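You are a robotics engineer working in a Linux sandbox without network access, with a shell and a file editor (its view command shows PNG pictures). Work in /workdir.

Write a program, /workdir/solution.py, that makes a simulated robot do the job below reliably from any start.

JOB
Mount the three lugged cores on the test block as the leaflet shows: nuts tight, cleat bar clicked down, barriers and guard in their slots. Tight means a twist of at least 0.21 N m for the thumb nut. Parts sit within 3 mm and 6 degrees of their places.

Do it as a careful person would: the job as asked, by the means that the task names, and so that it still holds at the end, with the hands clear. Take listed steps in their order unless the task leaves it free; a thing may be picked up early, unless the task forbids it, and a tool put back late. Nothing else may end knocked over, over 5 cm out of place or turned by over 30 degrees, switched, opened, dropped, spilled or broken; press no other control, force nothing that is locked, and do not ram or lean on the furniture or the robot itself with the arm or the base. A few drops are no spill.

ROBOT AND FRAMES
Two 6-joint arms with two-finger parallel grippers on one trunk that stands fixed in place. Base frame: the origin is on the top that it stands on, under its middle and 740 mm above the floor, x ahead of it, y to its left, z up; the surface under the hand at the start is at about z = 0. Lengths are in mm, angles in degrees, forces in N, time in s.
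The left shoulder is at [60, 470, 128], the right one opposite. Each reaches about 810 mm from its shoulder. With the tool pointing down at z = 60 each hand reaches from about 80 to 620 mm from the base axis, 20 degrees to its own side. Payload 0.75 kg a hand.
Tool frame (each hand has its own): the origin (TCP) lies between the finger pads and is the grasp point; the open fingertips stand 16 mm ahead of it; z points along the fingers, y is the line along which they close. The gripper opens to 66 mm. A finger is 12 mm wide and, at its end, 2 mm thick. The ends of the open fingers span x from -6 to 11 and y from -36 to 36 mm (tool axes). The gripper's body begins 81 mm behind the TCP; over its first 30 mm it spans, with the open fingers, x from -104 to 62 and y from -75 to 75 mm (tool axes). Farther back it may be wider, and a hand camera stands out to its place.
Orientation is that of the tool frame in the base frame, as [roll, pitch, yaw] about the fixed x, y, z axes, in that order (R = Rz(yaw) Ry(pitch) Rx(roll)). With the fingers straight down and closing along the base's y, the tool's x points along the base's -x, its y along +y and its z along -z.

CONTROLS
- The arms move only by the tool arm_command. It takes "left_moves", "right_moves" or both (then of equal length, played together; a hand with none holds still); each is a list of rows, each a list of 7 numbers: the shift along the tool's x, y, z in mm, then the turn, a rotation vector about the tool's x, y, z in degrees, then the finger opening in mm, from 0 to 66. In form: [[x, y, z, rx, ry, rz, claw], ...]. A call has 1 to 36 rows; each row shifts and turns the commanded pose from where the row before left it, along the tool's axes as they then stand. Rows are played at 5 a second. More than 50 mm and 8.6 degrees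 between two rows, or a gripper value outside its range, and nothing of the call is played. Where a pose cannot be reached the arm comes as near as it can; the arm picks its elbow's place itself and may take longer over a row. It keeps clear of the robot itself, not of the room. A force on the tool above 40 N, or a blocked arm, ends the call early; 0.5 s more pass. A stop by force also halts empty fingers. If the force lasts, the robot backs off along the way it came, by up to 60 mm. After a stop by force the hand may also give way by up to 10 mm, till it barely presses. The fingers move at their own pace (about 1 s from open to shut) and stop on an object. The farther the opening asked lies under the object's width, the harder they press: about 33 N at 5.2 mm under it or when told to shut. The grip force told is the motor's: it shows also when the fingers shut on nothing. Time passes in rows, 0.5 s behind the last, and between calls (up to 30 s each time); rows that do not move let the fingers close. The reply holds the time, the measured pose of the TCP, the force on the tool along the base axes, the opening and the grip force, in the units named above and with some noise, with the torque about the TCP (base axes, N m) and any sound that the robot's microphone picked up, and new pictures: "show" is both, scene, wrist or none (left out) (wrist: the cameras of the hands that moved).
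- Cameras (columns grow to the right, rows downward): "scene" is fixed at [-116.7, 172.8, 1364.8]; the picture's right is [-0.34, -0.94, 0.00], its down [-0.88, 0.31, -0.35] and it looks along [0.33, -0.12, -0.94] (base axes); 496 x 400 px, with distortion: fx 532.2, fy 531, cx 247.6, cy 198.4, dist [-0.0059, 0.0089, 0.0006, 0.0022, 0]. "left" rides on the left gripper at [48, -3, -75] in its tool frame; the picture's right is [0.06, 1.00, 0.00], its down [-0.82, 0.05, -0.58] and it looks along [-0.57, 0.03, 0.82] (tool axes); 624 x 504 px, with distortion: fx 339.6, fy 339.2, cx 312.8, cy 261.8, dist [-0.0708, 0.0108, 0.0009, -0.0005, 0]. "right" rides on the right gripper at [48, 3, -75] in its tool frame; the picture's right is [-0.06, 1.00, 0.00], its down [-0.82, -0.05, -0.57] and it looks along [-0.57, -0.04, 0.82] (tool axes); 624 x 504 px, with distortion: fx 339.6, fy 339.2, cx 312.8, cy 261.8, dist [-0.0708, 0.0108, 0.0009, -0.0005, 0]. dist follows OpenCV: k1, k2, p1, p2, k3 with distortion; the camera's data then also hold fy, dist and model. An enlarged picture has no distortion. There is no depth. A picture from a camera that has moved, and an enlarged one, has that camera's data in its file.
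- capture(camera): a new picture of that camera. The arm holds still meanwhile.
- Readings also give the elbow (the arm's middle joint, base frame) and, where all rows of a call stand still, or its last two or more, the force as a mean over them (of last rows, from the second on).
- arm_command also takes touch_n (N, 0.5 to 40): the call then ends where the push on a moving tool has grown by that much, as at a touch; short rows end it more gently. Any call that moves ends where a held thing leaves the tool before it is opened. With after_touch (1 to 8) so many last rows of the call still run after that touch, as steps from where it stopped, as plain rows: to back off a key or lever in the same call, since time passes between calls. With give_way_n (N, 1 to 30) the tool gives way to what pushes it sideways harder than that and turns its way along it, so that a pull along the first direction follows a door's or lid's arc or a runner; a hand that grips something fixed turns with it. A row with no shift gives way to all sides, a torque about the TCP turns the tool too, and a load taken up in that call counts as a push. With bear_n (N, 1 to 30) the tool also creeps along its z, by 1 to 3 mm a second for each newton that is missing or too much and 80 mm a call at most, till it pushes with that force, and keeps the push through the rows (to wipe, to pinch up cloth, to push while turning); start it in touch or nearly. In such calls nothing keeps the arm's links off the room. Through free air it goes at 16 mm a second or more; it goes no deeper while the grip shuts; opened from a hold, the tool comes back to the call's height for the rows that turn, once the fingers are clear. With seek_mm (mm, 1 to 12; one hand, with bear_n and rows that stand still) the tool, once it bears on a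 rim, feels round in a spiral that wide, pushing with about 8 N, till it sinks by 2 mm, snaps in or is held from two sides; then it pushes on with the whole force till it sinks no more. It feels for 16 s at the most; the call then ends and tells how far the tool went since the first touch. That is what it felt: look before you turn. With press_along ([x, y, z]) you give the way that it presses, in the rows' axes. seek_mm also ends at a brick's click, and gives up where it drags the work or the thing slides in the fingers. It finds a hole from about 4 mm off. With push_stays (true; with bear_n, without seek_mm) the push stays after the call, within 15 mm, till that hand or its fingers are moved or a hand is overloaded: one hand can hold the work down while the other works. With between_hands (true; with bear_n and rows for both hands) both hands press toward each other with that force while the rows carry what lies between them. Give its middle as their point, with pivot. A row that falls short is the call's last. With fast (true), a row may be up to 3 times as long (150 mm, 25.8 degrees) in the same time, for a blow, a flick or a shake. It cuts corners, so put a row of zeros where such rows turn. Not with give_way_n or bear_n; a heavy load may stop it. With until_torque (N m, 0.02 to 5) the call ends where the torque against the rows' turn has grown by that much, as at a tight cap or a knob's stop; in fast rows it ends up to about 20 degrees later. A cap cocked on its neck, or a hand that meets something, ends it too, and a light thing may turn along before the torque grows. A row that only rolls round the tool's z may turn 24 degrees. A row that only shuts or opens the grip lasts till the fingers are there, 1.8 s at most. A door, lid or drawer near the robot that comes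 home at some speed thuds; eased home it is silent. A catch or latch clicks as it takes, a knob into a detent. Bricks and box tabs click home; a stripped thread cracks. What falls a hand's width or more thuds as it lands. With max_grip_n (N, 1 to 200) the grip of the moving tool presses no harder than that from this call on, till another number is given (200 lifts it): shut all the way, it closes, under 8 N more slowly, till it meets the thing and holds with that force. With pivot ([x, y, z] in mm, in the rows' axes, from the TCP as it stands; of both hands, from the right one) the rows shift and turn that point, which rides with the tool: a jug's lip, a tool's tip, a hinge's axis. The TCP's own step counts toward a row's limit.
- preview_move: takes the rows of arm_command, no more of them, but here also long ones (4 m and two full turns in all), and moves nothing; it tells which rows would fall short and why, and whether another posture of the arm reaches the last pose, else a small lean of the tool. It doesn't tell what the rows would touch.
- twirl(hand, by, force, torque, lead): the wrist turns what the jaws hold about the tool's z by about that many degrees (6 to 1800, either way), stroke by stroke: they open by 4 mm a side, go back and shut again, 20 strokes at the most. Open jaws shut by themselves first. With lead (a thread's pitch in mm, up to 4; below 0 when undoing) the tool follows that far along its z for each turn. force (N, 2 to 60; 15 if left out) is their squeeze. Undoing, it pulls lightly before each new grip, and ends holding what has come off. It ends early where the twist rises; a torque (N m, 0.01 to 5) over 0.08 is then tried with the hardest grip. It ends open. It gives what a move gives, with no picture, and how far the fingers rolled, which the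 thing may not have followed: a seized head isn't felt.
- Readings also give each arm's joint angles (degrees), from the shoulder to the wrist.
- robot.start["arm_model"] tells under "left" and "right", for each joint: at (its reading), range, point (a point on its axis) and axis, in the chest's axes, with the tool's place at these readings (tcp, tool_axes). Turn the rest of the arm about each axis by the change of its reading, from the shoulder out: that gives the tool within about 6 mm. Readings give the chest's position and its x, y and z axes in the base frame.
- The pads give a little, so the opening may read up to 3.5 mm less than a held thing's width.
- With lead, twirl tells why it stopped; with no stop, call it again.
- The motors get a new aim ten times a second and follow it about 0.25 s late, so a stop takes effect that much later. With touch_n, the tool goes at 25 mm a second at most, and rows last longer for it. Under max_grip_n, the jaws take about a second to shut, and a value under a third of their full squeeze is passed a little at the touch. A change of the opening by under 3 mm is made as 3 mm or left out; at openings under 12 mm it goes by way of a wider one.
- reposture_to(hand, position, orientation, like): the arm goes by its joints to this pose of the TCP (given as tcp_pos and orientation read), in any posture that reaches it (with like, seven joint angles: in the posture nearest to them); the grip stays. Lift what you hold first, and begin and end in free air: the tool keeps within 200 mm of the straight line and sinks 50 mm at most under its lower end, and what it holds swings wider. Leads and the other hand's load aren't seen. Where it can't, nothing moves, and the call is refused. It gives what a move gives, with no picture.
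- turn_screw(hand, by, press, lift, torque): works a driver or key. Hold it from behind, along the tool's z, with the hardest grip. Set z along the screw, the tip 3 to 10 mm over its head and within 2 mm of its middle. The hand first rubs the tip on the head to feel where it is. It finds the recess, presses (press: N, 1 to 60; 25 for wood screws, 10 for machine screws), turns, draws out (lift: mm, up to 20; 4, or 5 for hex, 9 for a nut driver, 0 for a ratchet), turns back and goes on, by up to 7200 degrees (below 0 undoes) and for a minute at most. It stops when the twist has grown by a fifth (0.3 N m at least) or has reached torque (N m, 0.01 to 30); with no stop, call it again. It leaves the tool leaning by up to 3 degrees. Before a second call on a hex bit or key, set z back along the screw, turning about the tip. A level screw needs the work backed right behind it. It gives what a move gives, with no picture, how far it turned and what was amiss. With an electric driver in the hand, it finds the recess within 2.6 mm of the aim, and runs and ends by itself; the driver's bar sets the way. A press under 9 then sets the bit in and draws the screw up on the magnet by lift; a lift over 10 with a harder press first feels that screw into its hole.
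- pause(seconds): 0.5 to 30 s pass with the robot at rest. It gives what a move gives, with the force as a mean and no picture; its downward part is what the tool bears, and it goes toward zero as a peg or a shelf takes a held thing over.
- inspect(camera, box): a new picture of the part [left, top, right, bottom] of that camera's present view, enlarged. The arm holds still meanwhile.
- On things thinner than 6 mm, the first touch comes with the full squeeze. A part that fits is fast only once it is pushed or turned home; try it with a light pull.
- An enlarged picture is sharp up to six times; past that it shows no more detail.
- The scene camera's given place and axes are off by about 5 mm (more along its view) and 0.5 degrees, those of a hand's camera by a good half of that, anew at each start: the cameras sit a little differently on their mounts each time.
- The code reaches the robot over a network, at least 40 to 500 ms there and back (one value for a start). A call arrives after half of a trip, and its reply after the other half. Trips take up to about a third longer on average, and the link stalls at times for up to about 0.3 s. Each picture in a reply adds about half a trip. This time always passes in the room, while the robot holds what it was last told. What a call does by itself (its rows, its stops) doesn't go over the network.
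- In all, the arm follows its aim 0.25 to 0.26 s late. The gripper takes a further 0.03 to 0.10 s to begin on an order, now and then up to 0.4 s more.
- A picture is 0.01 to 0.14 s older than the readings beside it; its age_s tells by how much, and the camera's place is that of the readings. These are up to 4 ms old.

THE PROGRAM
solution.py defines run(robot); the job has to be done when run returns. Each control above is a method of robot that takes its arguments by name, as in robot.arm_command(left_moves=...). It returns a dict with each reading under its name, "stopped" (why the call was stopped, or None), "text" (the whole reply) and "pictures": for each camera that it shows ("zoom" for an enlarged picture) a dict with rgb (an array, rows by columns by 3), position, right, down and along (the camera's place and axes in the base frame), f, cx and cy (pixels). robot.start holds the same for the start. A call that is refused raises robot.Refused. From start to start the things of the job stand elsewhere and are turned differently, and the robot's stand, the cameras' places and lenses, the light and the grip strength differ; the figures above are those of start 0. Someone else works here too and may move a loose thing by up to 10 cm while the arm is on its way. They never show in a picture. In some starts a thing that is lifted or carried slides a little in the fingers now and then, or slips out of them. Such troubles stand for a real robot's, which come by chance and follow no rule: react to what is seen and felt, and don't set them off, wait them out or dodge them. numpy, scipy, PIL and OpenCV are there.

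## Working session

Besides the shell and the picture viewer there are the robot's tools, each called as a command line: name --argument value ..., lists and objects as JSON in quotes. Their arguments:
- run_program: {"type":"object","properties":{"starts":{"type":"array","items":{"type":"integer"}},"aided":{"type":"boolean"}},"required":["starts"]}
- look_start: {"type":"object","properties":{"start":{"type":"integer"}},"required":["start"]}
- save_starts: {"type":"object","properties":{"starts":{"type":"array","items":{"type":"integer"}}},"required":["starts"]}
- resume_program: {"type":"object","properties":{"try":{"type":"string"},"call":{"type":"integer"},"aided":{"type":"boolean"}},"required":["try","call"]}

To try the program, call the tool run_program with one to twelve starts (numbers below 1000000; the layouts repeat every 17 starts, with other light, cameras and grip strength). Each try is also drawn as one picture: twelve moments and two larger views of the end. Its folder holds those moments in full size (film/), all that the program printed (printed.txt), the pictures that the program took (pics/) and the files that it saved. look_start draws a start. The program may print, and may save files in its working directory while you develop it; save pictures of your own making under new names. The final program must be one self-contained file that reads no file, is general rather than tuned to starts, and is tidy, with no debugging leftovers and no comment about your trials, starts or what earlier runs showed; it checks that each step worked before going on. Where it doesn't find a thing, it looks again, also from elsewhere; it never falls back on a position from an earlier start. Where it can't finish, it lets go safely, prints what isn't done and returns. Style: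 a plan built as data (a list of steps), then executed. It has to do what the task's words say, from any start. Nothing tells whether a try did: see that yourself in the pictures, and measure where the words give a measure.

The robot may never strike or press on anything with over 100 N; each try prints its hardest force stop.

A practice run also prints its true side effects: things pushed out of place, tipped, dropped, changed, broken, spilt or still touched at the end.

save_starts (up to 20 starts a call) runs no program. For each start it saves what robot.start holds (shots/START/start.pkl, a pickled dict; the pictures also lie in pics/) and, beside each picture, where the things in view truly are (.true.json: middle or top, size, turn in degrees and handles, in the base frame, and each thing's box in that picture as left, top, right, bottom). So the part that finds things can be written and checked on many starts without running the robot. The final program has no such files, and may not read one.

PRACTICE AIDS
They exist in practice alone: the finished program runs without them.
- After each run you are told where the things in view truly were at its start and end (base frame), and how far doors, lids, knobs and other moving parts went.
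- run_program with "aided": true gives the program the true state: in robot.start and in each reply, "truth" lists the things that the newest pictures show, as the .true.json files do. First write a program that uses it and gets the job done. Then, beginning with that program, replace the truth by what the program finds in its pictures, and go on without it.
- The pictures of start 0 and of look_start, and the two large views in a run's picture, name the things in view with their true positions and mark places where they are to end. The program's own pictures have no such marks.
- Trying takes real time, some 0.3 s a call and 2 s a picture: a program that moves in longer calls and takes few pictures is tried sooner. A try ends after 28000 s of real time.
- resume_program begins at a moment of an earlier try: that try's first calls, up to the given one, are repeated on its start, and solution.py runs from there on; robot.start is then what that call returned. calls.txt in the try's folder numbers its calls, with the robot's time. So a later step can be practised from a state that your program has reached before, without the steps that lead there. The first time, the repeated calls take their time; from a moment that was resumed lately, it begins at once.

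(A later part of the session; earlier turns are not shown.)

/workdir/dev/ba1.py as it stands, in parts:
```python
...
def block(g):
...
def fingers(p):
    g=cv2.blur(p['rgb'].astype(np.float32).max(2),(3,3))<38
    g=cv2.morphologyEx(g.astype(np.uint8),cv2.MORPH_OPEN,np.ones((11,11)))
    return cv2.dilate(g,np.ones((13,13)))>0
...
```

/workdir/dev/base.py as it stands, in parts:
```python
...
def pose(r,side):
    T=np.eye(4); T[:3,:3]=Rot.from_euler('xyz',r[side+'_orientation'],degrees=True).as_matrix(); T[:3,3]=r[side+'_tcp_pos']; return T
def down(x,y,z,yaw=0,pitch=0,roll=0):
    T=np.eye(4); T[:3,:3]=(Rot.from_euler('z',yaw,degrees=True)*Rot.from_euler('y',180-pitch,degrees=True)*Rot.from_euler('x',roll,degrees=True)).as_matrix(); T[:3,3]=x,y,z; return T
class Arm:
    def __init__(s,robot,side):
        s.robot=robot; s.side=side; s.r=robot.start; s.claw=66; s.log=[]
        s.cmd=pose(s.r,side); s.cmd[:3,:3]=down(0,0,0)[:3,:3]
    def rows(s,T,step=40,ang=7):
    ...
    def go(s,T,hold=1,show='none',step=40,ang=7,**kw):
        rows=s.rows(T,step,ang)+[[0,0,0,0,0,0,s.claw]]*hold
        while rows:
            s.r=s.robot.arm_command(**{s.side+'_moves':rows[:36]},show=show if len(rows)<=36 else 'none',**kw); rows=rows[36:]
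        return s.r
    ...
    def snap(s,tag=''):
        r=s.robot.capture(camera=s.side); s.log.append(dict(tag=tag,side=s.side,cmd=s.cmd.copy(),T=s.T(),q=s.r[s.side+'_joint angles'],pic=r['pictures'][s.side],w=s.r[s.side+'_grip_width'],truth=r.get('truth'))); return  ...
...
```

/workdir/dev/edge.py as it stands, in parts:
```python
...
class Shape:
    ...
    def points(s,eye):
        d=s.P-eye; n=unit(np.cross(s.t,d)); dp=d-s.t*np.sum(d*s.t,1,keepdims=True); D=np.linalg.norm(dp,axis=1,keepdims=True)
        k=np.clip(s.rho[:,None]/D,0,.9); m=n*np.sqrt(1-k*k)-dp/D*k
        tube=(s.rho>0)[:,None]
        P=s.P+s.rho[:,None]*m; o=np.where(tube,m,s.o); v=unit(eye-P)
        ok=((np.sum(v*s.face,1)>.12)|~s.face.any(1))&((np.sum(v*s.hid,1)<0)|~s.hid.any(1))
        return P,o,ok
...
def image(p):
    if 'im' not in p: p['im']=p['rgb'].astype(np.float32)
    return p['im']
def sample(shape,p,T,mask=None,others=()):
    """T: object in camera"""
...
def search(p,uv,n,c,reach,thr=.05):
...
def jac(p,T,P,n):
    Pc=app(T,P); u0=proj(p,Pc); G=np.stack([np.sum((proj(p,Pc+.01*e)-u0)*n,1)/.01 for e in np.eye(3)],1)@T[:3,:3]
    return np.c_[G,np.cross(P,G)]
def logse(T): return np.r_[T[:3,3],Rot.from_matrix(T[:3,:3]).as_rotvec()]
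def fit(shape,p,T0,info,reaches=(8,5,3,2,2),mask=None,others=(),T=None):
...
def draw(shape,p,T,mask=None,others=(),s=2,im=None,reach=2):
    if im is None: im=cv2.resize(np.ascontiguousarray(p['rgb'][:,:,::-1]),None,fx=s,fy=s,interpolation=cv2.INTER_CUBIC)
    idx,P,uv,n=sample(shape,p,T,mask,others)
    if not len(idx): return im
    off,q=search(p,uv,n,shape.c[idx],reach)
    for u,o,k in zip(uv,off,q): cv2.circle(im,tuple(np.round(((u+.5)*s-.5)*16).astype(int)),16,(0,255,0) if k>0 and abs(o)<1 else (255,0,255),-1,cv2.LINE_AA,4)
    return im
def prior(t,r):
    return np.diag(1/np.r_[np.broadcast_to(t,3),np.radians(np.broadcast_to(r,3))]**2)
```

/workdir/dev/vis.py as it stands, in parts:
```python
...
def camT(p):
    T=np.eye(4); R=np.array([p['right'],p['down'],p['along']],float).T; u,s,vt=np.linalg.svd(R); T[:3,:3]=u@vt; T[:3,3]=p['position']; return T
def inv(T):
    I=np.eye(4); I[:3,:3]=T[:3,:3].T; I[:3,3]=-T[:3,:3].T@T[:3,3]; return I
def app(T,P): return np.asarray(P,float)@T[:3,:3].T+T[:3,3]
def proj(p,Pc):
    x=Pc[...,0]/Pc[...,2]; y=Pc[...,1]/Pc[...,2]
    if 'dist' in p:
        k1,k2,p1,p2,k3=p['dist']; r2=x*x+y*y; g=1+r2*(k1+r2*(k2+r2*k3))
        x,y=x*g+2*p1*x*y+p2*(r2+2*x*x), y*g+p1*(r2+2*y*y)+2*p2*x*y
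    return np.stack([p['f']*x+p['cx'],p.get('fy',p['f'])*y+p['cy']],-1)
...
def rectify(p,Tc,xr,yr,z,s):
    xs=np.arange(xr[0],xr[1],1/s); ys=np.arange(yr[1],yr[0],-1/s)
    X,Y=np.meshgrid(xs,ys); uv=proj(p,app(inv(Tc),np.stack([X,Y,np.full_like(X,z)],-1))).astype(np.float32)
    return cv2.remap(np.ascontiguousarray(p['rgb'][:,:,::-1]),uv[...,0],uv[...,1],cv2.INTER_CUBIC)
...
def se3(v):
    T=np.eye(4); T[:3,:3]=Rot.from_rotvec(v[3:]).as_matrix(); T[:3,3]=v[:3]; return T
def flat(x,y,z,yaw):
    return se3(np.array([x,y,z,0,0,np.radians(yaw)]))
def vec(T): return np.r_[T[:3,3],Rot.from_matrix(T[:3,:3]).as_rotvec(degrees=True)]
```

View /workdir/v/a.png

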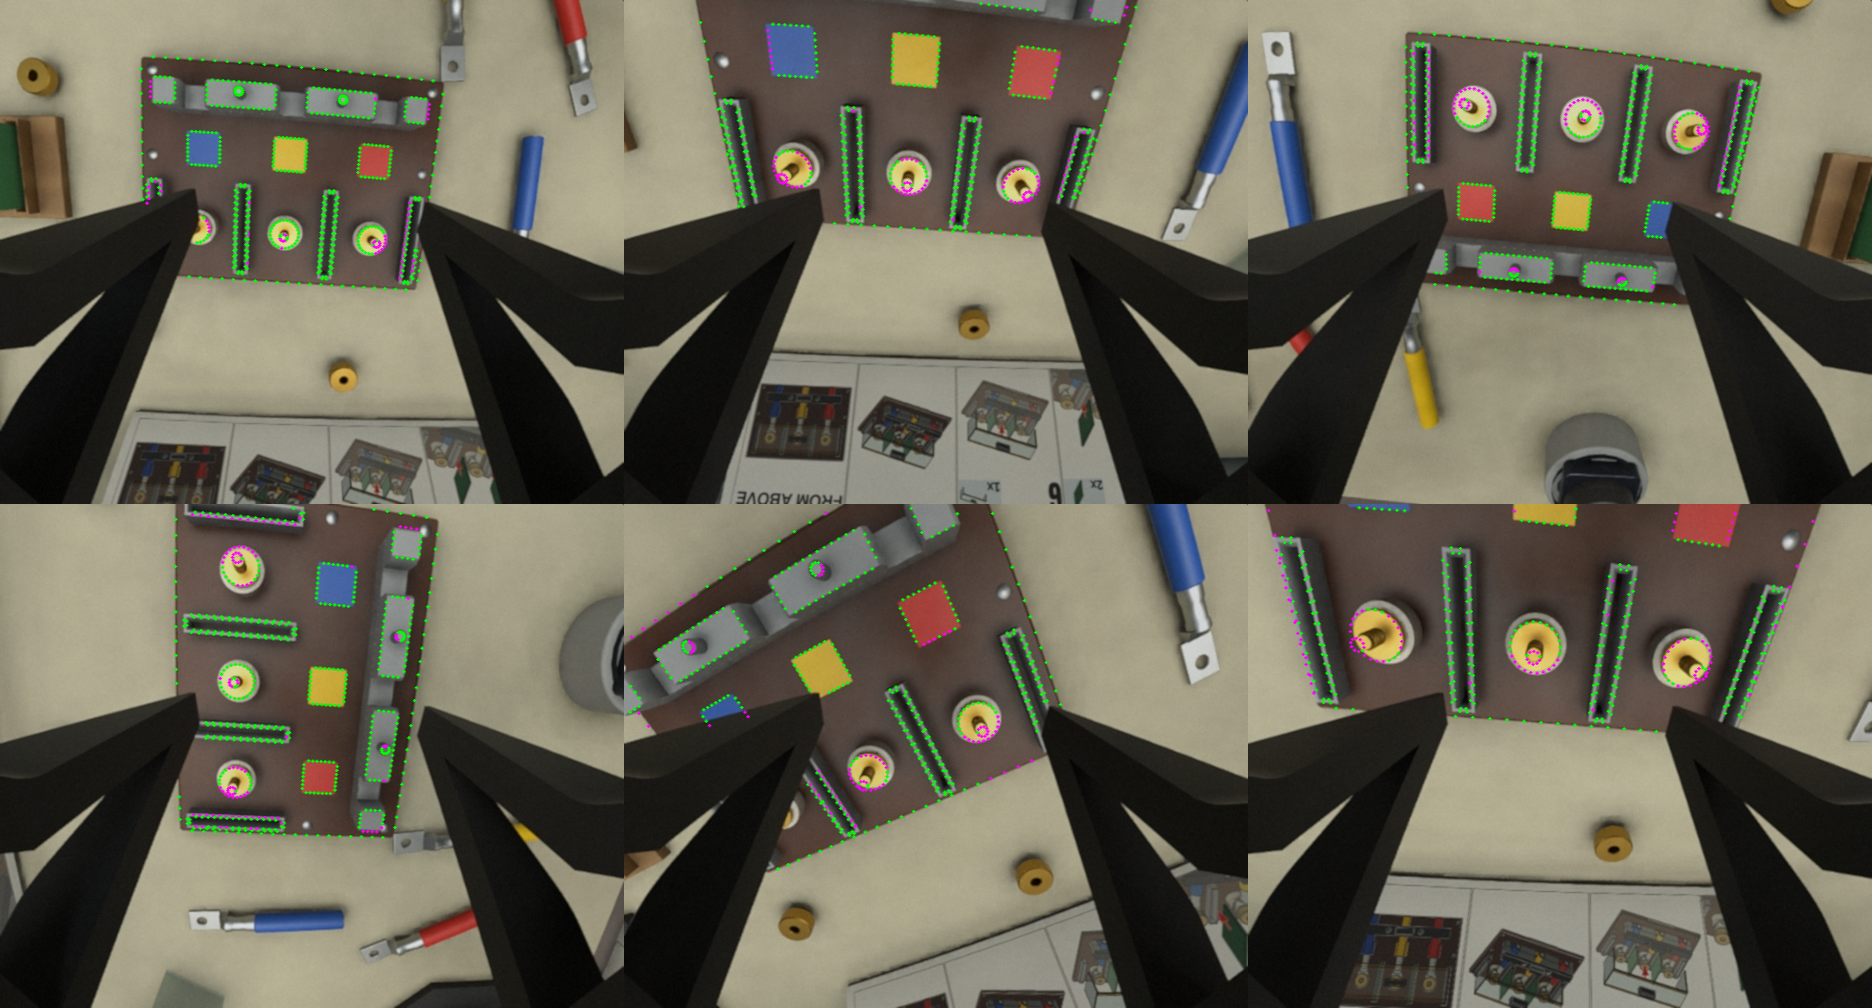

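```bash
cd /workdir/dev; cat > ba.py <<'EOF'
from edge import *
def bundle(build,g,free,views,reaches=(6,5,4,3,3,2,2),verbose=True,pinfo=None,others=None):
    """views: dicts with pics:[(p,mask)], T, optional T0/info"""
    g=dict(g); nf=len(free)
    for reach in reaches:
        sh=build(g); ds=[]
        for k in free:
            h=dict(g); h[k]+=.01; ds.append(build(h))
        obs=[]
        for v in views:
            o=[]
            for p,m in v['pics']:
                idx,P,uv,n=sample(sh,p,v['T'],m,v.get('others',()))
                if len(idx)<3: continue
                z=max(1,p['f']/500)
                off,q=search(p,uv,n,sh.c[idx],int(round(reach*z))); eye=inv(v['T'])[:3,3]
                D=np.stack([(d.points(eye)[0][idx]-P)/.01 for d in ds],-1) if nf else np.zeros((len(idx),3,0))
                o.append((p,idx,P,uv+off[:,None]*n,n,np.minimum(q/.15,1),D,z))
            obs.append(o)
        dg=np.zeros(nf)
        for k in np.geomspace(reach*1.5,max(reach/2,1.),4):
            N=nf+6*len(views); H=np.zeros((N,N)); b=np.zeros(N); res=[]
            for i,(v,o) in enumerate(zip(views,obs)):
                ii=np.r_[np.arange(nf),nf+6*i+np.arange(6)]
                for p,idx,P,tgt,n,w0,D,z in o:
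                    P=P+D@dg; r=np.sum((tgt-proj(p,app(v['T'],P)))*n,1); w=w0*np.maximum(1-(r/k/z)**2,0)**2/.25
                    J=jac(p,v['T'],P,n); J=np.c_[np.einsum('ni,nik->nk',J[:,:3],D),J]
                    H[np.ix_(ii,ii)]+=J.T@(J*w[:,None]); b[ii]+=J.T@(w*r); res+=[(t,x,p['f']) for t,x,y in zip(sh.tags[idx],r,w) if y>0]
                j=ii[nf:]; info=v.get('info',np.eye(6)*1e-2); H[np.ix_(j,j)]+=info
                if 'T0' in v: b[j]-=info@logse(inv(v['T0'])@v['T'])
            H[np.arange(nf),np.arange(nf)]+=1.
            x=np.linalg.solve(H,b); dg+=x[:nf]
            for i,v in enumerate(views): v['T']=v['T']@se3(x[nf+6*i:nf+6*i+6])
        for k,d in zip(free,dg): g[k]+=d
    if verbose:
        sd=np.sqrt(np.diag(np.linalg.inv(H)))
        print(' '.join(f'{k}={g[k]:.2f}({s:.2f})' for k,s in zip(free,sd)))
        t=np.array([r[0] for r in res]); x=np.array([r[1] for r in res])
        print(' '.join(f'{k}:{(t==k).sum()}/{x[t==k].mean():.2f}/{x[t==k].std():.2f}' for k in sorted(set(t))))
    return g
EOF
cat > ba2.py <<'EOF'
from ba import *; from ba1 import *
L=pickle.load(open('log5.pkl','rb')); Ts=pickle.load(open('Ts.pkl','rb'))
views=[dict(T=Ts[i],pics=[(L[j]['pic'],fingers(L[j]['pic'])) for j in (i,i+1,i+2)]) for i in range(5,len(L),3)]
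free=[k for k in G0 if k not in('zt','a0','cy')]
g=bundle(block,G0,free,views,(8,8,6,5,4,3,3,2,2))
for sel in (slice(0,1),slice(1,3)):
    v2=[dict(T=v['T'],pics=v['pics'][sel]) for v in views]
    bundle(block,g,free,v2,(2,2))
    print(np.array([vec(inv(a['T'])@b['T']) for a,b in zip(views,v2)]).std(0),np.array([vec(a['T']@inv(b['T'])) for a,b in zip(views,v2)]).mean(0))
pickle.dump((g,[v['T'] for v in views]),open('g.pkl','wb'))
sh=block(g)
ims=[draw(sh,views[i]['pics'][j][0],views[i]['T'],views[i]['pics'][j][1],s=1)[:500,:620] for i,j in ((8,1),(9,1),(11,1),(11,2))]
cv2.imwrite('../v/a.png',np.vstack([np.hstack(ims[:2]),np.hstack(ims[2:])]))
EOF
time python3 ba2.py
```

```text
px=129.98(0.04) py=94.93(0.03) pz=9.17(0.08) ch=14.11(0.00) sy=44.94(0.01) sw=6.23(0.01) sl=39.09(0.01) sz=25.46(0.03) iw=4.25(0.01) il=37.33(0.01) ty=44.98(0.02) dr=11.74(0.01) dz=31.29(0.04) tr=2.99(0.01) tz=45.20(0.05) ay=-60.04(0.02) ah=9.08(0.01) az=49.78(0.04) ny=-60.03(0.02) nx=37.51(0.02) nr=2.53(0.01) nz=60.69(0.05) a1=12.13(0.01) a2=62.85(0.02) a3=87.15(0.02) a4=102.61(0.03)
disc:1153/0.07/0.39 in:2113/-0.16/0.38 patch:1834/0.05/0.26 pin:347/-0.08/0.34 plate:963/-0.01/0.35 rim:2140/0.09/0.30 sad:1355/0.05/0.30 tip:432/-0.09/0.39
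px=129.96(0.08) py=94.91(0.06) pz=9.20(0.15) ch=14.19(0.01) sy=44.98(0.03) sw=6.36(0.01) sl=39.25(0.03) sz=25.43(0.06) iw=3.98(0.01) il=37.01(0.03) ty=45.00(0.03) dr=11.87(0.02) dz=30.96(0.09) tr=2.75(0.02) tz=44.73(0.11) ay=-59.99(0.03) ah=9.15(0.01) az=49.84(0.09) ny=-59.93(0.05) nx=37.50(0.03) nr=2.45(0.02) nz=60.55(0.12) a1=12.05(0.04) a2=62.91(0.05) a3=87.10(0.05) a4=102.94(0.07)
disc:714/0.02/0.27 in:1299/-0.04/0.28 patch:910/0.01/0.14 pin:201/-0.07/0.29 plate:605/-0.01/0.30 rim:1253/0.02/0.22 sad:743/0.02/0.20 tip:283/-0.02/0.40
[0.15 0.11 0.06 0.05 0.07 0.02] [0.04 0.37 0.11 0.06 0.03 0.02]
px=129.97(0.05) py=94.93(0.04) pz=9.18(0.10) ch=14.10(0.01) sy=44.94(0.02) sw=6.21(0.01) sl=39.06(0.02) sz=25.46(0.03) iw=4.29(0.01) il=37.37(0.02) ty=44.98(0.02) dr=11.71(0.01) dz=31.37(0.05) tr=3.01(0.01) tz=45.23(0.05) ay=-60.02(0.02) ah=9.07(0.01) az=49.78(0.05) ny=-60.01(0.03) nx=37.50(0.02) nr=2.53(0.01) nz=60.73(0.06) a1=12.14(0.02) a2=62.85(0.02) a3=87.15(0.03) a4=102.58(0.03)
disc:453/0.04/0.34 in:867/-0.02/0.24 patch:925/0.01/0.18 pin:156/-0.01/0.18 plate:352/-0.05/0.26 rim:887/0.01/0.16 sad:615/0.01/0.17 tip:175/-0.01/0.24
[0.04 0.04 0.06 0.03 0.03 0.02] [ 0.01  0.09  0.05  0.03 -0.01  0.  ]
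real	0m9.183s
user	0m8.984s
sys	0m0.384s
```

View /workdir/v/a.png

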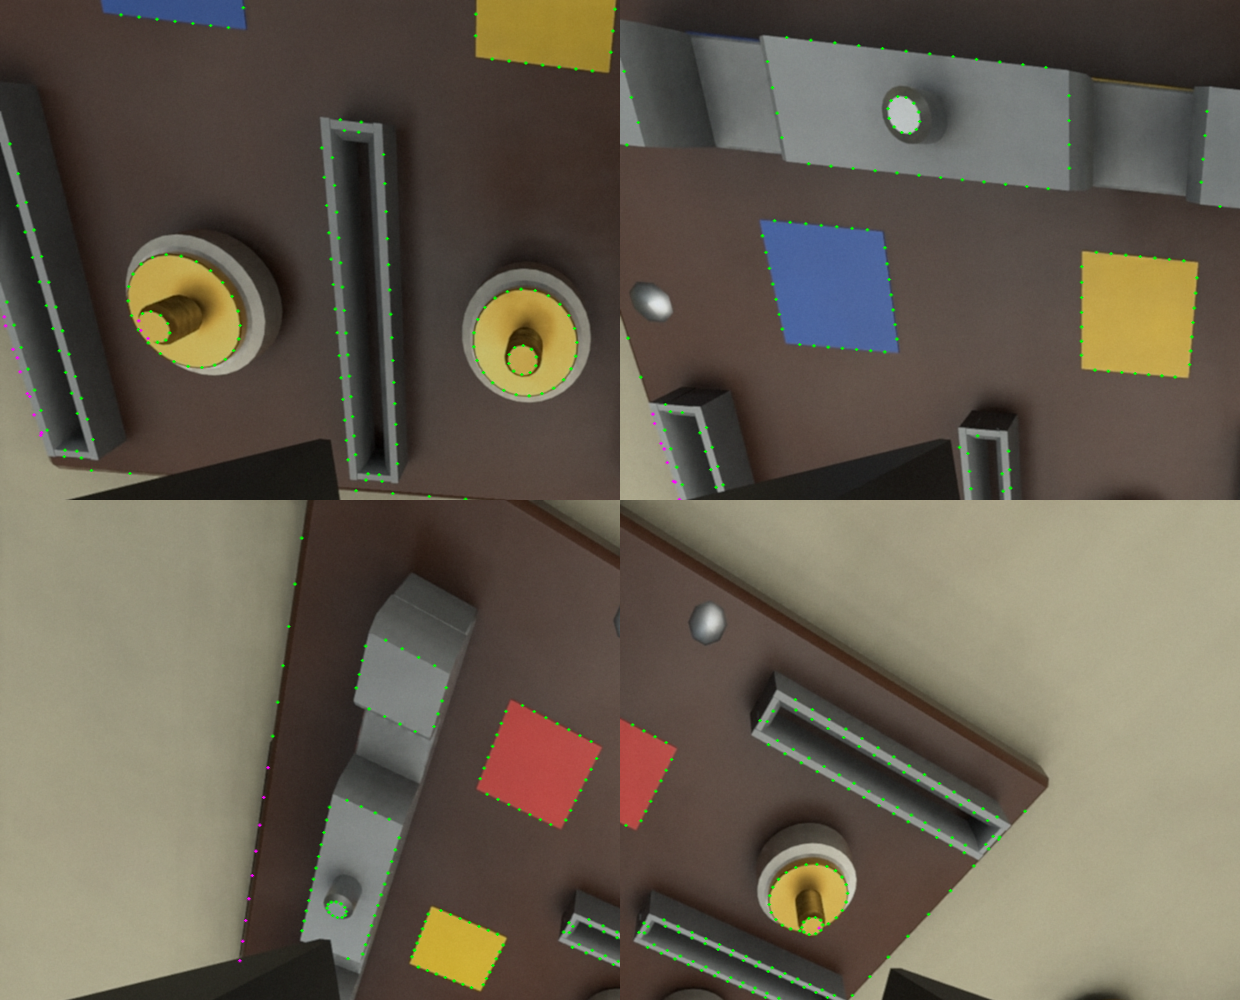

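```bash
cd /workdir/dev; cat > kin.py <<'EOF'
from vis import *
def rz(a): c,s=np.cos(np.radians(a)),np.sin(np.radians(a)); return np.array([[c,-s,0],[s,c,0],[0,0,1]])
def ry(a): c,s=np.cos(np.radians(a)),np.sin(np.radians(a)); return np.array([[c,0,s],[0,1,0],[-s,0,c]])
SH={'left':np.array([60,470,128.]),'right':np.array([60,-470,128.])}
UP=np.array([59.55,0,300]); FORE=300; HAND=199.8
def canon(q,side):
    s=-1 if side=='left' else 1; return np.array([s*q[0],q[1],q[3],s*q[4],q[5],s*q[6]],float)
def chain(a,side):
    R0=rz(a[0]); R1=R0@ry(a[1]); E=SH[side]+R1@UP; R2=R1@ry(a[2]); W=E+R2[:,2]*FORE; R3=R2@rz(a[3]); R4=R3@ry(a[4]); R5=R4@rz(a[5])
    T=np.eye(4); T[:3,:3]=R5; T[:3,3]=W+R5[:,2]*HAND
    return T,np.array([SH[side],SH[side],E,W,W,W]),np.array([R0[:,2],R0[:,1],R0[:,1],R2[:,2],R3[:,1],R4[:,2]])
def fk(a,side): return chain(a,side)[0]
def ik(T,side,near=None):
    W=T[:3,3]-HAND*T[:3,2]-SH[side]; a0=np.degrees(np.arctan2(W[1],W[0])); r=np.hypot(W[0],W[1]); D=np.linalg.norm(W); U=np.linalg.norm(UP); b=np.degrees(np.arctan2(UP[0],UP[2]))
    c=(D*D-U*U-FORE**2)/(2*U*FORE)
    if abs(c)>1: return None
    e=np.arccos(c); a1=np.degrees(np.arctan2(r,W[2])-np.arctan2(FORE*np.sin(e),U+FORE*np.cos(e)))-b; a2=np.degrees(e)+b
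    M=(rz(a0)@ry(a1+a2)).T@T[:3,:3]
    a3,a4,a5=np.degrees([np.arctan2(M[1,2],M[0,2]),np.arccos(M[2,2]),np.arctan2(M[2,1],-M[2,0])])
    return np.array([a0,a1,a2,a3,a4,a5])
EOF
python3 -c "
from kin import *; from base import *
L=pickle.load(open('log5.pkl','rb'))[5::3]
s=pickle.load(open('../shots/1/start.pkl','rb')); T0=pose(s,'left'); C0=T0.copy(); C0[:3,:3]=down(0,0,0)[:3,:3]
for l in L:
    a=canon(l['q'],'left'); print(vec(inv(l['T'])@fk(a,'left')), a-ik(T0@inv(C0)@l['cmd'],'left'), a-ik(l['cmd'],'left'))
"
cd ..; sed -i 's/s.cmd=pose(s.r,side); s.cmd\[:3,:3\]=down(0,0,0)\[:3,:3\]/s.cmd=pose(s.r,side)/' dev/base.py
cat > solution.py <<'EOF'
import sys,time; sys.path.insert(0,'/workdir/dev')
from base import *
from kin import *
def run(robot):
    L=Arm(robot,'left'); R=Arm(robot,'right')
    R.go(down(200,-400,260)); L.go(down(200,400,260))
    r=robot.capture(camera='scene'); p=r['pictures']['scene']; log=[dict(tag='scene',pic=p,truth=r['truth'])]
    im=cv2.blur(p['rgb'].astype(np.float32),(3,3)); xr,yr=(100,450),(-250,300)
    top=rectify(p,camT(p),xr,yr,12,.5).astype(float); b,g,rr=top.transpose(2,0,1)
    m=((rr>1.12*g)&(rr<150)&(g<1.25*b)).astype(np.float32); sc=cv2.blur(m,(95,130),borderType=cv2.BORDER_CONSTANT); v,u=np.unravel_index(sc.argmax(),sc.shape); c=np.array([xr[0]+2*u,yr[1]-2*v,20.]); print(c)
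    rng=np.random.default_rng(1)
    for A in (L,R):
        n=0; sg=1 if A is L else -1
        while n<30:
            yaw=rng.uniform(-130,130)-sg*50; T=down(0,0,0,yaw,rng.uniform(-30,15),rng.uniform(-20,20))
            al=T[:3,:3]@np.array([-.35,0,.93]); T[:3,3]=c+np.r_[rng.uniform(-50,50,2),0]-al*rng.uniform(190,330)-T[:3,:3]@[48,0,-75]
            a=ik(T,A.side)
            if a is None or T[2,3]<135 or T[0,3]>380 or T[0,3]<150 or abs(a[5])>150 or a[4]>122 or a[2]<25 or a[1]>65: continue
            a0=ik(A.cmd,A.side); k=int(abs(a-a0).max()/40)+1
            for j in range(1,k+1):
                Tm=fk(a0+(a-a0)*j/k,A.side); Tm[2,3]=max(Tm[2,3],135); A.go(Tm,hold=2*(j==k))
            A.snap('far'); n+=1
            if n%5==0:
                for j in range(4):
                    A.go(fk(a+rng.uniform(-1.5,1.5,6),A.side),hold=2); A.snap('near')
        a0=ik(A.cmd,A.side); a=ik(down(200,sg*400,260),A.side)
        for j in range(1,6):
            Tm=fk(a0+(a-a0)*j/5,A.side); Tm[2,3]=max(Tm[2,3],160); A.go(Tm,hold=0)
    pickle.dump((c,log+L.log+R.log),open('log.pkl','wb'))
EOF
```

```text
[ 0.11  0.01  0.15 -0.04  0.04  0.06] [ 0.12  0.41 -0.99  0.55  0.63  0.05] [ 0.16  1.46 -2.4   0.09  2.15 -0.29]
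[ 0.35 -0.25  0.08 -0.02  0.05  0.08] [ 0.13  1.39 -0.83  0.39  0.41  0.43] [ 0.21  1.93 -1.49 -0.    1.65  0.71]
[-0.15  0.21  0.09  0.04  0.06 -0.07] [-0.04  0.04 -0.26  0.51  0.19 -0.45] [-0.02  0.89 -1.3   0.23  1.57 -0.47]
[ 0.41 -0.22  0.29 -0.01  0.02  0.06] [ 0.07  1.18 -0.51  0.58  0.33 -0.34] [ 0.24  1.61 -1.2  -0.11  1.44  0.46]
[-0.11  0.08  0.31  0.    0.02 -0.04] [-0.28  0.91 -0.39  0.31  0.09  0.06] [-0.18  1.44 -1.12 -0.01  1.49  0.12]
[ 0.14 -0.05 -0.13 -0.02  0.05  0.09] [ 0.23  0.58 -1.3   0.22  0.81 -0.27] [ 0.3   1.34 -2.32 -0.08  2.12  0.19]
[ 0.1  -0.28  0.34 -0.04  0.04  0.11] [-0.41  1.31 -1.08  0.52  0.74  0.09] [-0.37  1.74 -1.53  0.28  1.95  0.28]
[-0.38 -0.13  0.33 -0.01  0.05 -0.02] [ 0.37  0.1  -0.33  0.25  0.65  0.39] [ 0.39  0.56 -0.75 -0.1   1.79  0.43]
[-0.3   0.04 -0.37  0.08 -0.03  0.07] [-0.48  1.21 -0.67  0.21  0.29 -0.52] [-0.47  1.6  -0.98 -0.1   1.39 -0.27]
[ 0.22 -0.06  0.54 -0.05  0.08 -0.03] [-0.06  1.11 -0.67  0.36  0.44  0.05] [-0.    1.39 -0.99 -0.1   1.6   0.4 ]
[ 0.36  0.08  0.07 -0.01  0.1   0.03] [ 0.04  1.06 -0.62 -0.01  0.2   0.25] [ 0.21  1.39 -1.22 -0.73  1.35  1.  ]
[-0.07 -0.06  0.16  0.01  0.06  0.05] [-0.54  0.61 -0.48  0.63  0.22 -0.92] [-0.39  0.91 -1.16  0.3   1.8  -0.6 ]
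```

run_program --starts '[2,4,19]' --aided true

```text
start 2: the program ran to its end; ended at 431 s after 341 calls; force stops 0; side effects: none; picture: runs/006_start2/film.png
truly, at the start (base frame, mm): lugged core middle [127.0, 154.0, 9.0], turned -88.0 degrees; lugged core middle [375.0, 256.0, 9.0], turned -90.0 degrees; lugged core middle [330.0, 444.0, 9.0], turned -110.0 degrees; phase barrier middle [346.0, -190.0, 42.0], turned -92.0 degrees; phase barrier middle [343.0, -250.0, 42.0], turned -92.0 degrees; terminal guard middle [588.0, 395.0, 47.0], turned -141.0 degrees; thumb nut middle [315.0, -120.0, 9.0], turned 155.0 degrees; thumb nut middle [302.0, -317.0, 9.0], turned -147.0 degrees; thumb nut middle [230.0, -318.0, 9.0], turned 112.0 degrees; cleat bar middle [444.0, -233.0, 12.0], turned 94.0 degrees; slotted plywood holder middle [345.0, -220.0, 13.0], turned -92.0 degrees; leaflet middle [670.0, 36.0, 133.0], turned -89.0 degrees
truly, at the end (base frame, mm): lugged core middle [127.0, 154.0, 9.0], turned -88.0 degrees; lugged core middle [375.0, 256.0, 9.0], turned -90.0 degrees; phase barrier middle [346.0, -190.0, 42.0], turned -92.0 degrees; phase barrier middle [343.0, -250.0, 42.0], turned -92.0 degrees; terminal guard middle [588.0, 395.0, 47.0], turned -141.0 degrees; thumb nut middle [315.0, -120.0, 9.0], turned 155.0 degrees; thumb nut middle [302.0, -317.0, 9.0], turned -147.0 degrees; thumb nut middle [230.0, -318.0, 9.0], turned 112.0 degrees; cleat bar middle [444.0, -233.0, 12.0], turned 94.0 degrees; slotted plywood holder middle [345.0, -220.0, 13.0], turned -92.0 degrees
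[330.  48.  20.]

start 4: the program ran to its end; ended at 412 s after 330 calls; force stops 0; side effects: none; picture: runs/006_start4/film.png
truly, at the start (base frame, mm): lugged core middle [256.0, 338.0, 9.0], turned 23.0 degrees; lugged core middle [384.0, 333.0, 9.0], turned -174.0 degrees; lugged core middle [464.0, -25.0, 9.0], turned -7.0 degrees; phase barrier middle [315.0, -196.0, 42.0], turned -100.0 degrees; phase barrier middle [304.0, -255.0, 42.0], turned -100.0 degrees; terminal guard middle [464.0, 375.0, 47.0], turned 91.0 degrees; thumb nut middle [174.0, 6.0, 9.0], turned -63.0 degrees; thumb nut middle [203.0, -264.0, 9.0], turned -3.0 degrees; thumb nut middle [575.0, -252.0, 9.0], turned 14.0 degrees; cleat bar middle [443.0, -231.0, 12.0], turned -93.0 degrees; slotted plywood holder middle [309.0, -226.0, 13.0], turned -100.0 degrees; leaflet middle [639.0, 108.0, 133.0], turned -89.0 degrees
truly, at the end (base frame, mm): lugged core middle [256.0, 338.0, 9.0], turned 23.0 degrees; lugged core middle [384.0, 333.0, 9.0], turned -174.0 degrees; lugged core middle [464.0, -25.0, 9.0], turned -7.0 degrees; phase barrier middle [315.0, -196.0, 42.0], turned -100.0 degrees; phase barrier middle [304.0, -255.0, 42.0], turned -100.0 degrees; terminal guard middle [464.0, 375.0, 47.0], turned 91.0 degrees; thumb nut middle [174.0, 6.0, 9.0], turned -63.0 degrees; thumb nut middle [203.0, -264.0, 9.0], turned -3.0 degrees; thumb nut middle [575.0, -252.0, 9.0], turned 14.0 degrees; cleat bar middle [443.0, -231.0, 12.0], turned -93.0 degrees; slotted plywood holder middle [309.0, -226.0, 13.0], turned -100.0 degrees; leaflet middle [639.0, 108.0, 133.0], turned -89.0 degrees
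[308.   8.  20.]

start 19: the program ran to its end; ended at 481 s after 336 calls; force stops 0; side effects: none; picture: runs/006_start19/film.png
truly, at the start (base frame, mm): lugged core middle [127.0, 154.0, 9.0], turned -88.0 degrees; lugged core middle [375.0, 256.0, 9.0], turned -90.0 degrees; lugged core middle [330.0, 444.0, 9.0], turned -110.0 degrees; phase barrier middle [346.0, -190.0, 42.0], turned -92.0 degrees; phase barrier middle [343.0, -250.0, 42.0], turned -92.0 degrees; terminal guard middle [588.0, 395.0, 47.0], turned -141.0 degrees; thumb nut middle [315.0, -120.0, 9.0], turned 155.0 degrees; thumb nut middle [302.0, -317.0, 9.0], turned -147.0 degrees; thumb nut middle [230.0, -318.0, 9.0], turned 112.0 degrees; cleat bar middle [444.0, -233.0, 12.0], turned 94.0 degrees; slotted plywood holder middle [345.0, -220.0, 13.0], turned -92.0 degrees; leaflet middle [670.0, 36.0, 133.0], turned -89.0 degrees
truly, at the end (base frame, mm): lugged core middle [127.0, 154.0, 9.0], turned -88.0 degrees; lugged core middle [375.0, 256.0, 9.0], turned -90.0 degrees; lugged core middle [330.0, 444.0, 9.0], turned -110.0 degrees; phase barrier middle [346.0, -190.0, 42.0], turned -92.0 degrees; phase barrier middle [343.0, -250.0, 42.0], turned -92.0 degrees; terminal guard middle [588.0, 395.0, 47.0], turned -141.0 degrees; thumb nut middle [315.0, -120.0, 9.0], turned 155.0 degrees; thumb nut middle [302.0, -317.0, 9.0], turned -147.0 degrees; thumb nut middle [230.0, -318.0, 9.0], turned 112.0 degrees; cleat bar middle [444.0, -233.0, 12.0], turned 94.0 degrees; slotted plywood holder middle [345.0, -220.0, 13.0], turned -92.0 degrees
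[320.  42.  20.]
```

```bash
cd /workdir; ls runs; df -h . | tail -1
```

```text
002_start3
003_start1
004_start1
005_start1
006_start19
006_start2
006_start4
/dev/vda        252G  2.0G   80G   3% /
```

```bash
cd /workdir/dev; cat > blk.py <<'EOF'
from edge import *
import ba1
from ba1 import fingers
G=dict(ba1.G0); G.update(zt=12.55,px=130,py=94.95,pz=9.7,ch=14.15,sy=45,sw=6.3,sl=39.2,sz=26,iw=4.1,il=37.15,ty=45,dr=11.8,dz=31.7,tr=2.85,tz=45.5,ay=-60,ah=9.1,az=50.35,ny=-60,nx=37.5,nr=2.5,nz=61.2,a1=12.1,a2=62.9,a3=87.1,a4=102.7)
BLOCK=ba1.block(G)
def grads(p,s):
    im=cv2.GaussianBlur(image(p),(0,0),s); l=im.mean(2,keepdims=True)+30
    return np.concatenate([cv2.Sobel(im,-1,1,0)/l,cv2.Sobel(im,-1,0,1)/l],2)*s/8
def coarse(shape,p,T,rng=48,rots=np.arange(-6,6.1,2),step=3):
    Gd=grads(p,2.5); H,W=Gd.shape[:2]; best=(-1,None)
    idx,P,uv,n=sample(shape,p,T); k=slice(None,None,2); P=P[k]; F=-np.c_[n[k,:1]*shape.c[idx[k]],n[k,1:]*shape.c[idx[k]]].astype(np.float32)
    a=np.arange(-rng,rng+1,step)/340; rv=np.array([(x,y,z) for x in a for y in a for z in np.radians(rots)]); R=Rot.from_rotvec(rv).as_matrix()
    u=proj(p,np.einsum('kij,nj->kni',R,app(T,P))); u=np.round(u).astype(int)
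    v=np.clip(np.einsum('knc,nc->kn',Gd[np.clip(u[...,1],0,H-1),np.clip(u[...,0],0,W-1)],F),-.15,.15).sum(1)
    return se3(np.r_[0,0,0,rv[v.argmax()]])@T
EOF
cat > an1.py <<'EOF'
from blk import *; from kin import *
import sys
for st in sys.argv[1:]:
    c,L=pickle.load(open(f'../runs/006_start{st}/log.pkl','rb'))
    p=L[0]['pic']; best=None
    for dx in range(-24,25,8):
      for dy in range(-24,25,8):
        for yaw in range(-102,-77,4):
            T,a,b,H,e=fit(BLOCK,p,inv(camT(p))@flat(c[0]+dx,c[1]+dy,0,yaw),prior((10,10,.5),(.1,.1,5)),(3,2))
            if best is None or a>best[0]: best=(a,T)
    B=camT(p)@best[1]; print(vec(B)); out=[]
    for l in L[1:]:
        p=l['pic']; m=fingers(p); T0=inv(camT(p))@B
        T,a,b,H,e=fit(BLOCK,p,coarse(BLOCK,p,T0,42,np.arange(-6,6.1,3),4),prior(10,3),(10,8,6,5,4,3,2,2),m)
        out.append(dict(side=l['side'],tag=l['tag'],cmd=l['cmd'],T=l['T'],q=l['q'],cam=camT(p),Tb=T,H=H,a=a,b=b,e=e)); del p['im']
    print([(o['a'],o['b']) for o in out if o['a']<.8*o['b']], np.median([o['e'] for o in out]))
    pickle.dump((B,out),open(f'cal{st}.pkl','wb'))
EOF
(python3 an1.py 2 19 & python3 an1.py 4; wait)
cat > an2.py <<'EOF'
from kin import *; from edge import logse
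from scipy.optimize import least_squares
def joints(o):
    s=o['side']; a=canon(o['q'],s)
    T,P,A=chain(a,s); J=np.c_[np.cross(A,T[:3,3]-P)*np.pi/180,A].T
    e=np.r_[o['T'][:3,3]-T[:3,3],Rot.from_matrix(o['T'][:3,:3]@T[:3,:3].T).as_rotvec(degrees=True)]
    w=np.r_[[1/.12]*3,[1/.05]*3]
    return a+np.linalg.lstsq(np.r_[J*w[:,None],np.eye(6)/.04],np.r_[e*w,np.zeros(6)],rcond=None)[0]
def grav(a,s):
    T,P,A=chain(a,s); ms=[(.8,(P[1]+P[2])/2,1),(.65,(P[2]+P[3])/2,2),(.9,P[3]+T[:3,2]*80,4),(.1,T[:3,3]+T[:3,:3]@[48,0,-85],5)]
    return np.array([sum(np.cross(c-P[j],[0,0,-9.8*m])@A[j] for m,c,k in ms if k>=j) for j in range(6)])/1000
if __name__=='__main__':
  for st in (2,4,19):
    B,out=pickle.load(open(f'cal{st}.pkl','rb'))
    for s in ('left','right'):
        O=[o for o in out if o['side']==s and o['a']>.8*o['b']]
        A=[joints(o) for o in O]; Gq=[grav(a,s) for a in A]; Xs=np.array([vec(inv(o['T'])@o['cam']) for o in O]); X0=inv(O[0]['T'])@O[0]['cam']
        E=np.array([vec(inv(o['T'])@B@inv(o['Tb'])@inv(X0)) for o in O]); print(st,s,'raw',E.mean(0),E.std(0))
        for name,ng in (('off',0),('grav',1)):
            def res(x,raw=False):
                Bb=B@se3(x[:6]*[1,1,1,.017,.017,.017]); Xc=X0@se3(x[6:12]*[1,1,1,.017,.017,.017]); r=[]
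                for o,a,g in zip(O,A,Gq):
                    T=fk(a+x[12:18]+ng*x[18:24]*g,s); v=vec(inv(T)@Bb@inv(o['Tb'])@inv(Xc)); r.append(v)
                r=np.array(r)
                return r if raw else np.r_[(r/[.3,.3,.3,.1,.1,.1]).ravel(),x/np.r_[10,10,5,.01,.01,2,3,3,3,.5,.5,.5,[3]*6,[2]*6]]
            x=least_squares(res,np.zeros(24),loss='soft_l1').x; print('  ',name,res(x,True).std(0),'B',x[:6],'X',x[6:12],'\n     off',x[12:18],'g',x[18:24])
EOF
python3 an2.py
```

```text
[312.54   8.6   -1.89  -0.15   0.22 -90.27]
[(216, 476), (378, 491)] 0.259933236702353
[329.07  50.25   0.39   0.03  -0.12 -89.88]
[] 0.24546546088412347
[320.87  43.15   0.4    0.01  -0.09 -89.98]
[(162, 528), (160, 550), (329, 444), (352, 445), (322, 419), (351, 444), (412, 527), (403, 531)] 0.288077481862966
2 left raw [-2.74  1.6  -0.91 -1.01 -0.22  2.89] [3.84 4.58 1.39 1.52 2.46 0.98]
   off [0.17 0.14 0.18 0.04 0.05 0.02] B [-4.85 -0.48  0.74 -0.08 -0.01  0.22] X [ 0.19  1.51 -1.36 -0.26 -0.07 -0.  ] 
     off [-0.49  0.1  -0.02  3.17 -0.11  2.  ] g [0. 0. 0. 0. 0. 0.]
   grav [0.17 0.14 0.17 0.04 0.05 0.03] B [-5.04 -0.53  1.1  -0.08 -0.01  0.22] X [ 0.2   1.59 -1.49 -0.26 -0.07 -0.  ] 
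     off [-0.49  0.06  0.34  3.17 -0.1   2.01] g [-0.    0.   -0.08 -0.02  0.05  0.06]
2 right raw [-2.9  -1.87  1.11 -0.88  0.03  2.8 ] [3.37 2.58 1.97 0.71 1.03 0.34]
   off [0.15 0.15 0.17 0.03 0.04 0.03] B [ 0.22 -2.41 -1.92 -0.01  0.   -0.44] X [ 0.51  0.87  3.73 -0.1   0.12  0.13] 
     off [-0.85 -0.18  0.43  1.56 -0.06  2.14] g [0. 0. 0. 0. 0. 0.]
   grav [0.15 0.14 0.16 0.03 0.04 0.03] B [ 0.49 -2.6  -1.54 -0.    0.   -0.44] X [ 0.51  0.92  3.63 -0.1   0.12  0.14] 
     off [-0.84 -0.33  0.76  1.56 -0.05  2.15] g [ 0.    0.01 -0.07  0.01  0.01  0.24]
4 left raw [ 1.74 -3.03 -3.03  0.5   0.18  3.44] [ 9.23 12.4   1.48  1.37  1.66  0.53]
   off [0.16 0.2  0.21 0.05 0.04 0.03] B [11.04  8.44  1.82  0.16  0.01 -0.07] X [-2.05  3.35 -1.12  0.   -0.09  0.06] 
     off [ 0.36 -0.08  0.07 -2.13  0.29  3.87] g [0. 0. 0. 0. 0. 0.]
   grav [0.16 0.19 0.2  0.05 0.04 0.04] B [10.67  8.39  2.27  0.15  0.01 -0.05] X [-2.06  3.42 -1.24  0.   -0.08  0.07] 
     off [ 0.38 -0.18  0.53 -2.14  0.31  3.86] g [-0.    0.   -0.1   0.02 -0.01 -0.78]
4 right raw [ 9.9   2.17  1.55 -0.67 -0.76 -1.95] [ 9.13 13.38  2.87  0.76  1.08  0.22]
   off [0.14 0.17 0.21 0.05 0.04 0.03] B [ 3.46  5.87  1.81  0.07 -0.01  1.58] X [ 0.2   0.13 -2.02 -0.38  0.04 -0.02] 
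     off [ 1.62 -0.01  0.11 -0.84 -1.52 -1.57] g [0. 0. 0. 0. 0. 0.]
   grav [0.17 0.18 0.19 0.05 0.03 0.04] B [ 4.46  5.6   2.16  0.02 -0.01  1.47] X [ 0.18  0.11 -2.01 -0.37  0.04 -0.02] 
     off [ 1.57 -0.31  1.05 -0.79 -1.5  -1.5 ] g [-0.    0.02 -0.2   0.18  0.14 -0.72]
19 left raw [-6.18 -2.22  3.23 -1.07  0.45  2.72] [6.59 6.2  3.43 1.44 2.51 1.01]
   off [0.18 0.16 0.22 0.06 0.06 0.03] B [-8.14  1.86  0.44 -0.05 -0.02 -0.49] X [-2.08  1.36  3.59 -0.11  0.15  0.21] 
     off [-1.31  0.12 -0.04  3.16 -0.1   1.77] g [0. 0. 0. 0. 0. 0.]
   grav [0.16 0.17 0.2  0.05 0.05 0.03] B [-8.3   1.46  0.31 -0.08 -0.01 -0.52] X [-2.08  1.17  3.82 -0.08  0.15  0.21] 
     off [-1.33  0.05  0.44  3.15 -0.08  1.78] g [-0.    0.   -0.11  0.2   0.21 -0.73]
19 right raw [ 2.93 -0.95 -4.6  -0.28  0.3   2.48] [5.37 7.06 1.72 0.81 1.   0.36]
   off [0.19 0.18 0.32 0.07 0.05 0.03] B [-8.21  2.54 -1.07 -0.01  0.    0.02] X [ 0.77  1.13 -1.06 -0.02 -0.23 -0.13] 
     off [-0.51 -0.26  0.47  1.58 -0.03  1.78] g [0. 0. 0. 0. 0. 0.]
   grav [0.19 0.19 0.32 0.07 0.05 0.03] B [-8.18  2.53 -0.99 -0.01  0.    0.02] X [ 0.77  1.15 -1.08 -0.02 -0.23 -0.13] 
     off [-0.51 -0.29  0.32  1.58 -0.02  1.78] g [-0.    0.    0.04  0.   -0.09 -0.14]
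```

```bash
cd /workdir/dev; cat > an3.py <<'EOF'
from an2 import *
for st in (2,4,19):
    B,out=pickle.load(open(f'cal{st}.pkl','rb'))
    for s in ('left','right'):
        O=[o for o in out if o['side']==s]
        A=np.array([joints(o) for o in O]); C=np.array([ik(o['cmd'],s) for o in O]); Gq=np.array([grav(a,s) for a in A])
        E=(A-C)[1:]; D=np.diff(A,axis=0); Gq=Gq[1:]; txt=''
        for j in range(6):
            k=abs(D[:,j])>.3
            M=np.c_[np.ones(k.sum()),-np.sign(D[k,j])]
            x=np.linalg.lstsq(M,E[k,j],rcond=None)[0]; txt+=f' | {x[0]:5.2f} {x[1]:4.2f} ({(E[k,j]-M@x).std():.2f})'
        print(st,s[0],txt)
        if st==2 and s=='left':
            for j in (1,2):
                k=abs(D[:,j])>.3; i=np.argsort(Gq[k,j]); print(j,' '.join(f'{g:.1f}{"+" if d>0 else "-"}:{e:.2f}' for g,d,e in zip(Gq[k,j][i],D[k,j][i],E[k,j][i])))
EOF
python3 an3.py
```

```text
2 l  | -0.05 0.22 (0.15) |  0.35 0.54 (0.30) | -0.00 0.22 (0.40) |  0.10 0.05 (0.21) | -0.04 0.07 (0.26) |  0.07 0.26 (0.22)
1 6.0-:0.42 6.3-:0.76 6.5-:0.71 6.5-:0.73 6.5-:0.85 6.5-:1.03 6.6-:1.00 6.7-:0.81 6.7+:-0.65 6.7-:0.86 6.7-:0.92 6.7-:0.61 6.8-:1.01 6.8+:-0.74 6.8+:-0.50 6.8-:0.93 6.9-:0.73 7.0-:1.08 7.1+:-0.18 7.2+:-0.62 7.2-:0.79 7.2+:-0.15 7.3-:0.58 7.3-:0.86 7.4-:0.54 7.5-:1.07 7.5+:-0.14 8.0+:-0.01 8.1+:-0.04 8.1+:-0.30 8.3-:1.60 8.3+:0.14 8.3-:1.68 8.3+:0.24 8.4+:0.28 8.4+:-0.06 8.5+:-0.46 8.5+:0.18
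2 3.5-:-0.68 3.5+:-0.59 3.6-:-0.55 3.7-:0.60 3.7+:-0.29 3.7-:-0.51 3.7+:-0.53 3.7+:-0.14 3.7-:0.57 3.7-:0.54 3.7+:0.02 3.7+:-1.38 3.7-:0.74 3.8-:0.17 3.8+:-0.29 3.8+:-0.23 3.8-:0.07 3.8-:0.14 3.8+:-0.28 3.8+:-0.12 3.8+:-0.15 3.9+:-0.13 3.9-:1.03 3.9+:0.24 3.9+:-0.19 3.9-:0.66 3.9-:0.29 3.9-:0.02 4.0+:0.15 4.0+:-0.10 4.0+:0.05 4.0+:-0.24 4.0+:-0.62 4.0-:-0.05 4.0+:-0.43 4.0+:-0.33 4.0+:-0.11 4.0+:-0.43 4.0-:0.43 4.0+:-0.07 4.1+:0.60
2 r  | -0.47 0.21 (0.59) |  0.66 0.93 (1.08) | -0.00 0.73 (1.57) |  0.59 0.07 (0.78) | -0.16 0.21 (1.12) | -1.13 0.52 (2.14)
4 l  |  0.43 0.16 (1.59) |  1.03 -0.04 (3.93) | -2.27 -0.69 (7.87) | -0.29 0.06 (2.34) |  0.84 -0.30 (3.30) |  4.14 0.56 (10.22)
4 r  | -8.23 0.26 (6.22) | -14.18 -1.74 (13.53) | 21.25 -5.64 (22.82) |  6.52 -1.29 (10.49) | -14.67 -4.47 (18.85) | 59.55 -5.66 (20.62)
19 l  | -0.02 0.21 (0.14) |  0.60 0.50 (0.31) | -0.41 0.08 (0.46) |  0.10 0.02 (0.14) |  0.35 0.02 (0.31) | -0.06 0.28 (0.23)
19 r  | -2.32 0.14 (2.15) |  0.24 0.33 (3.47) |  1.34 -0.63 (5.15) |  2.95 0.06 (3.22) | -2.01 -0.61 (4.94) | -5.02 -0.02 (6.99)
```

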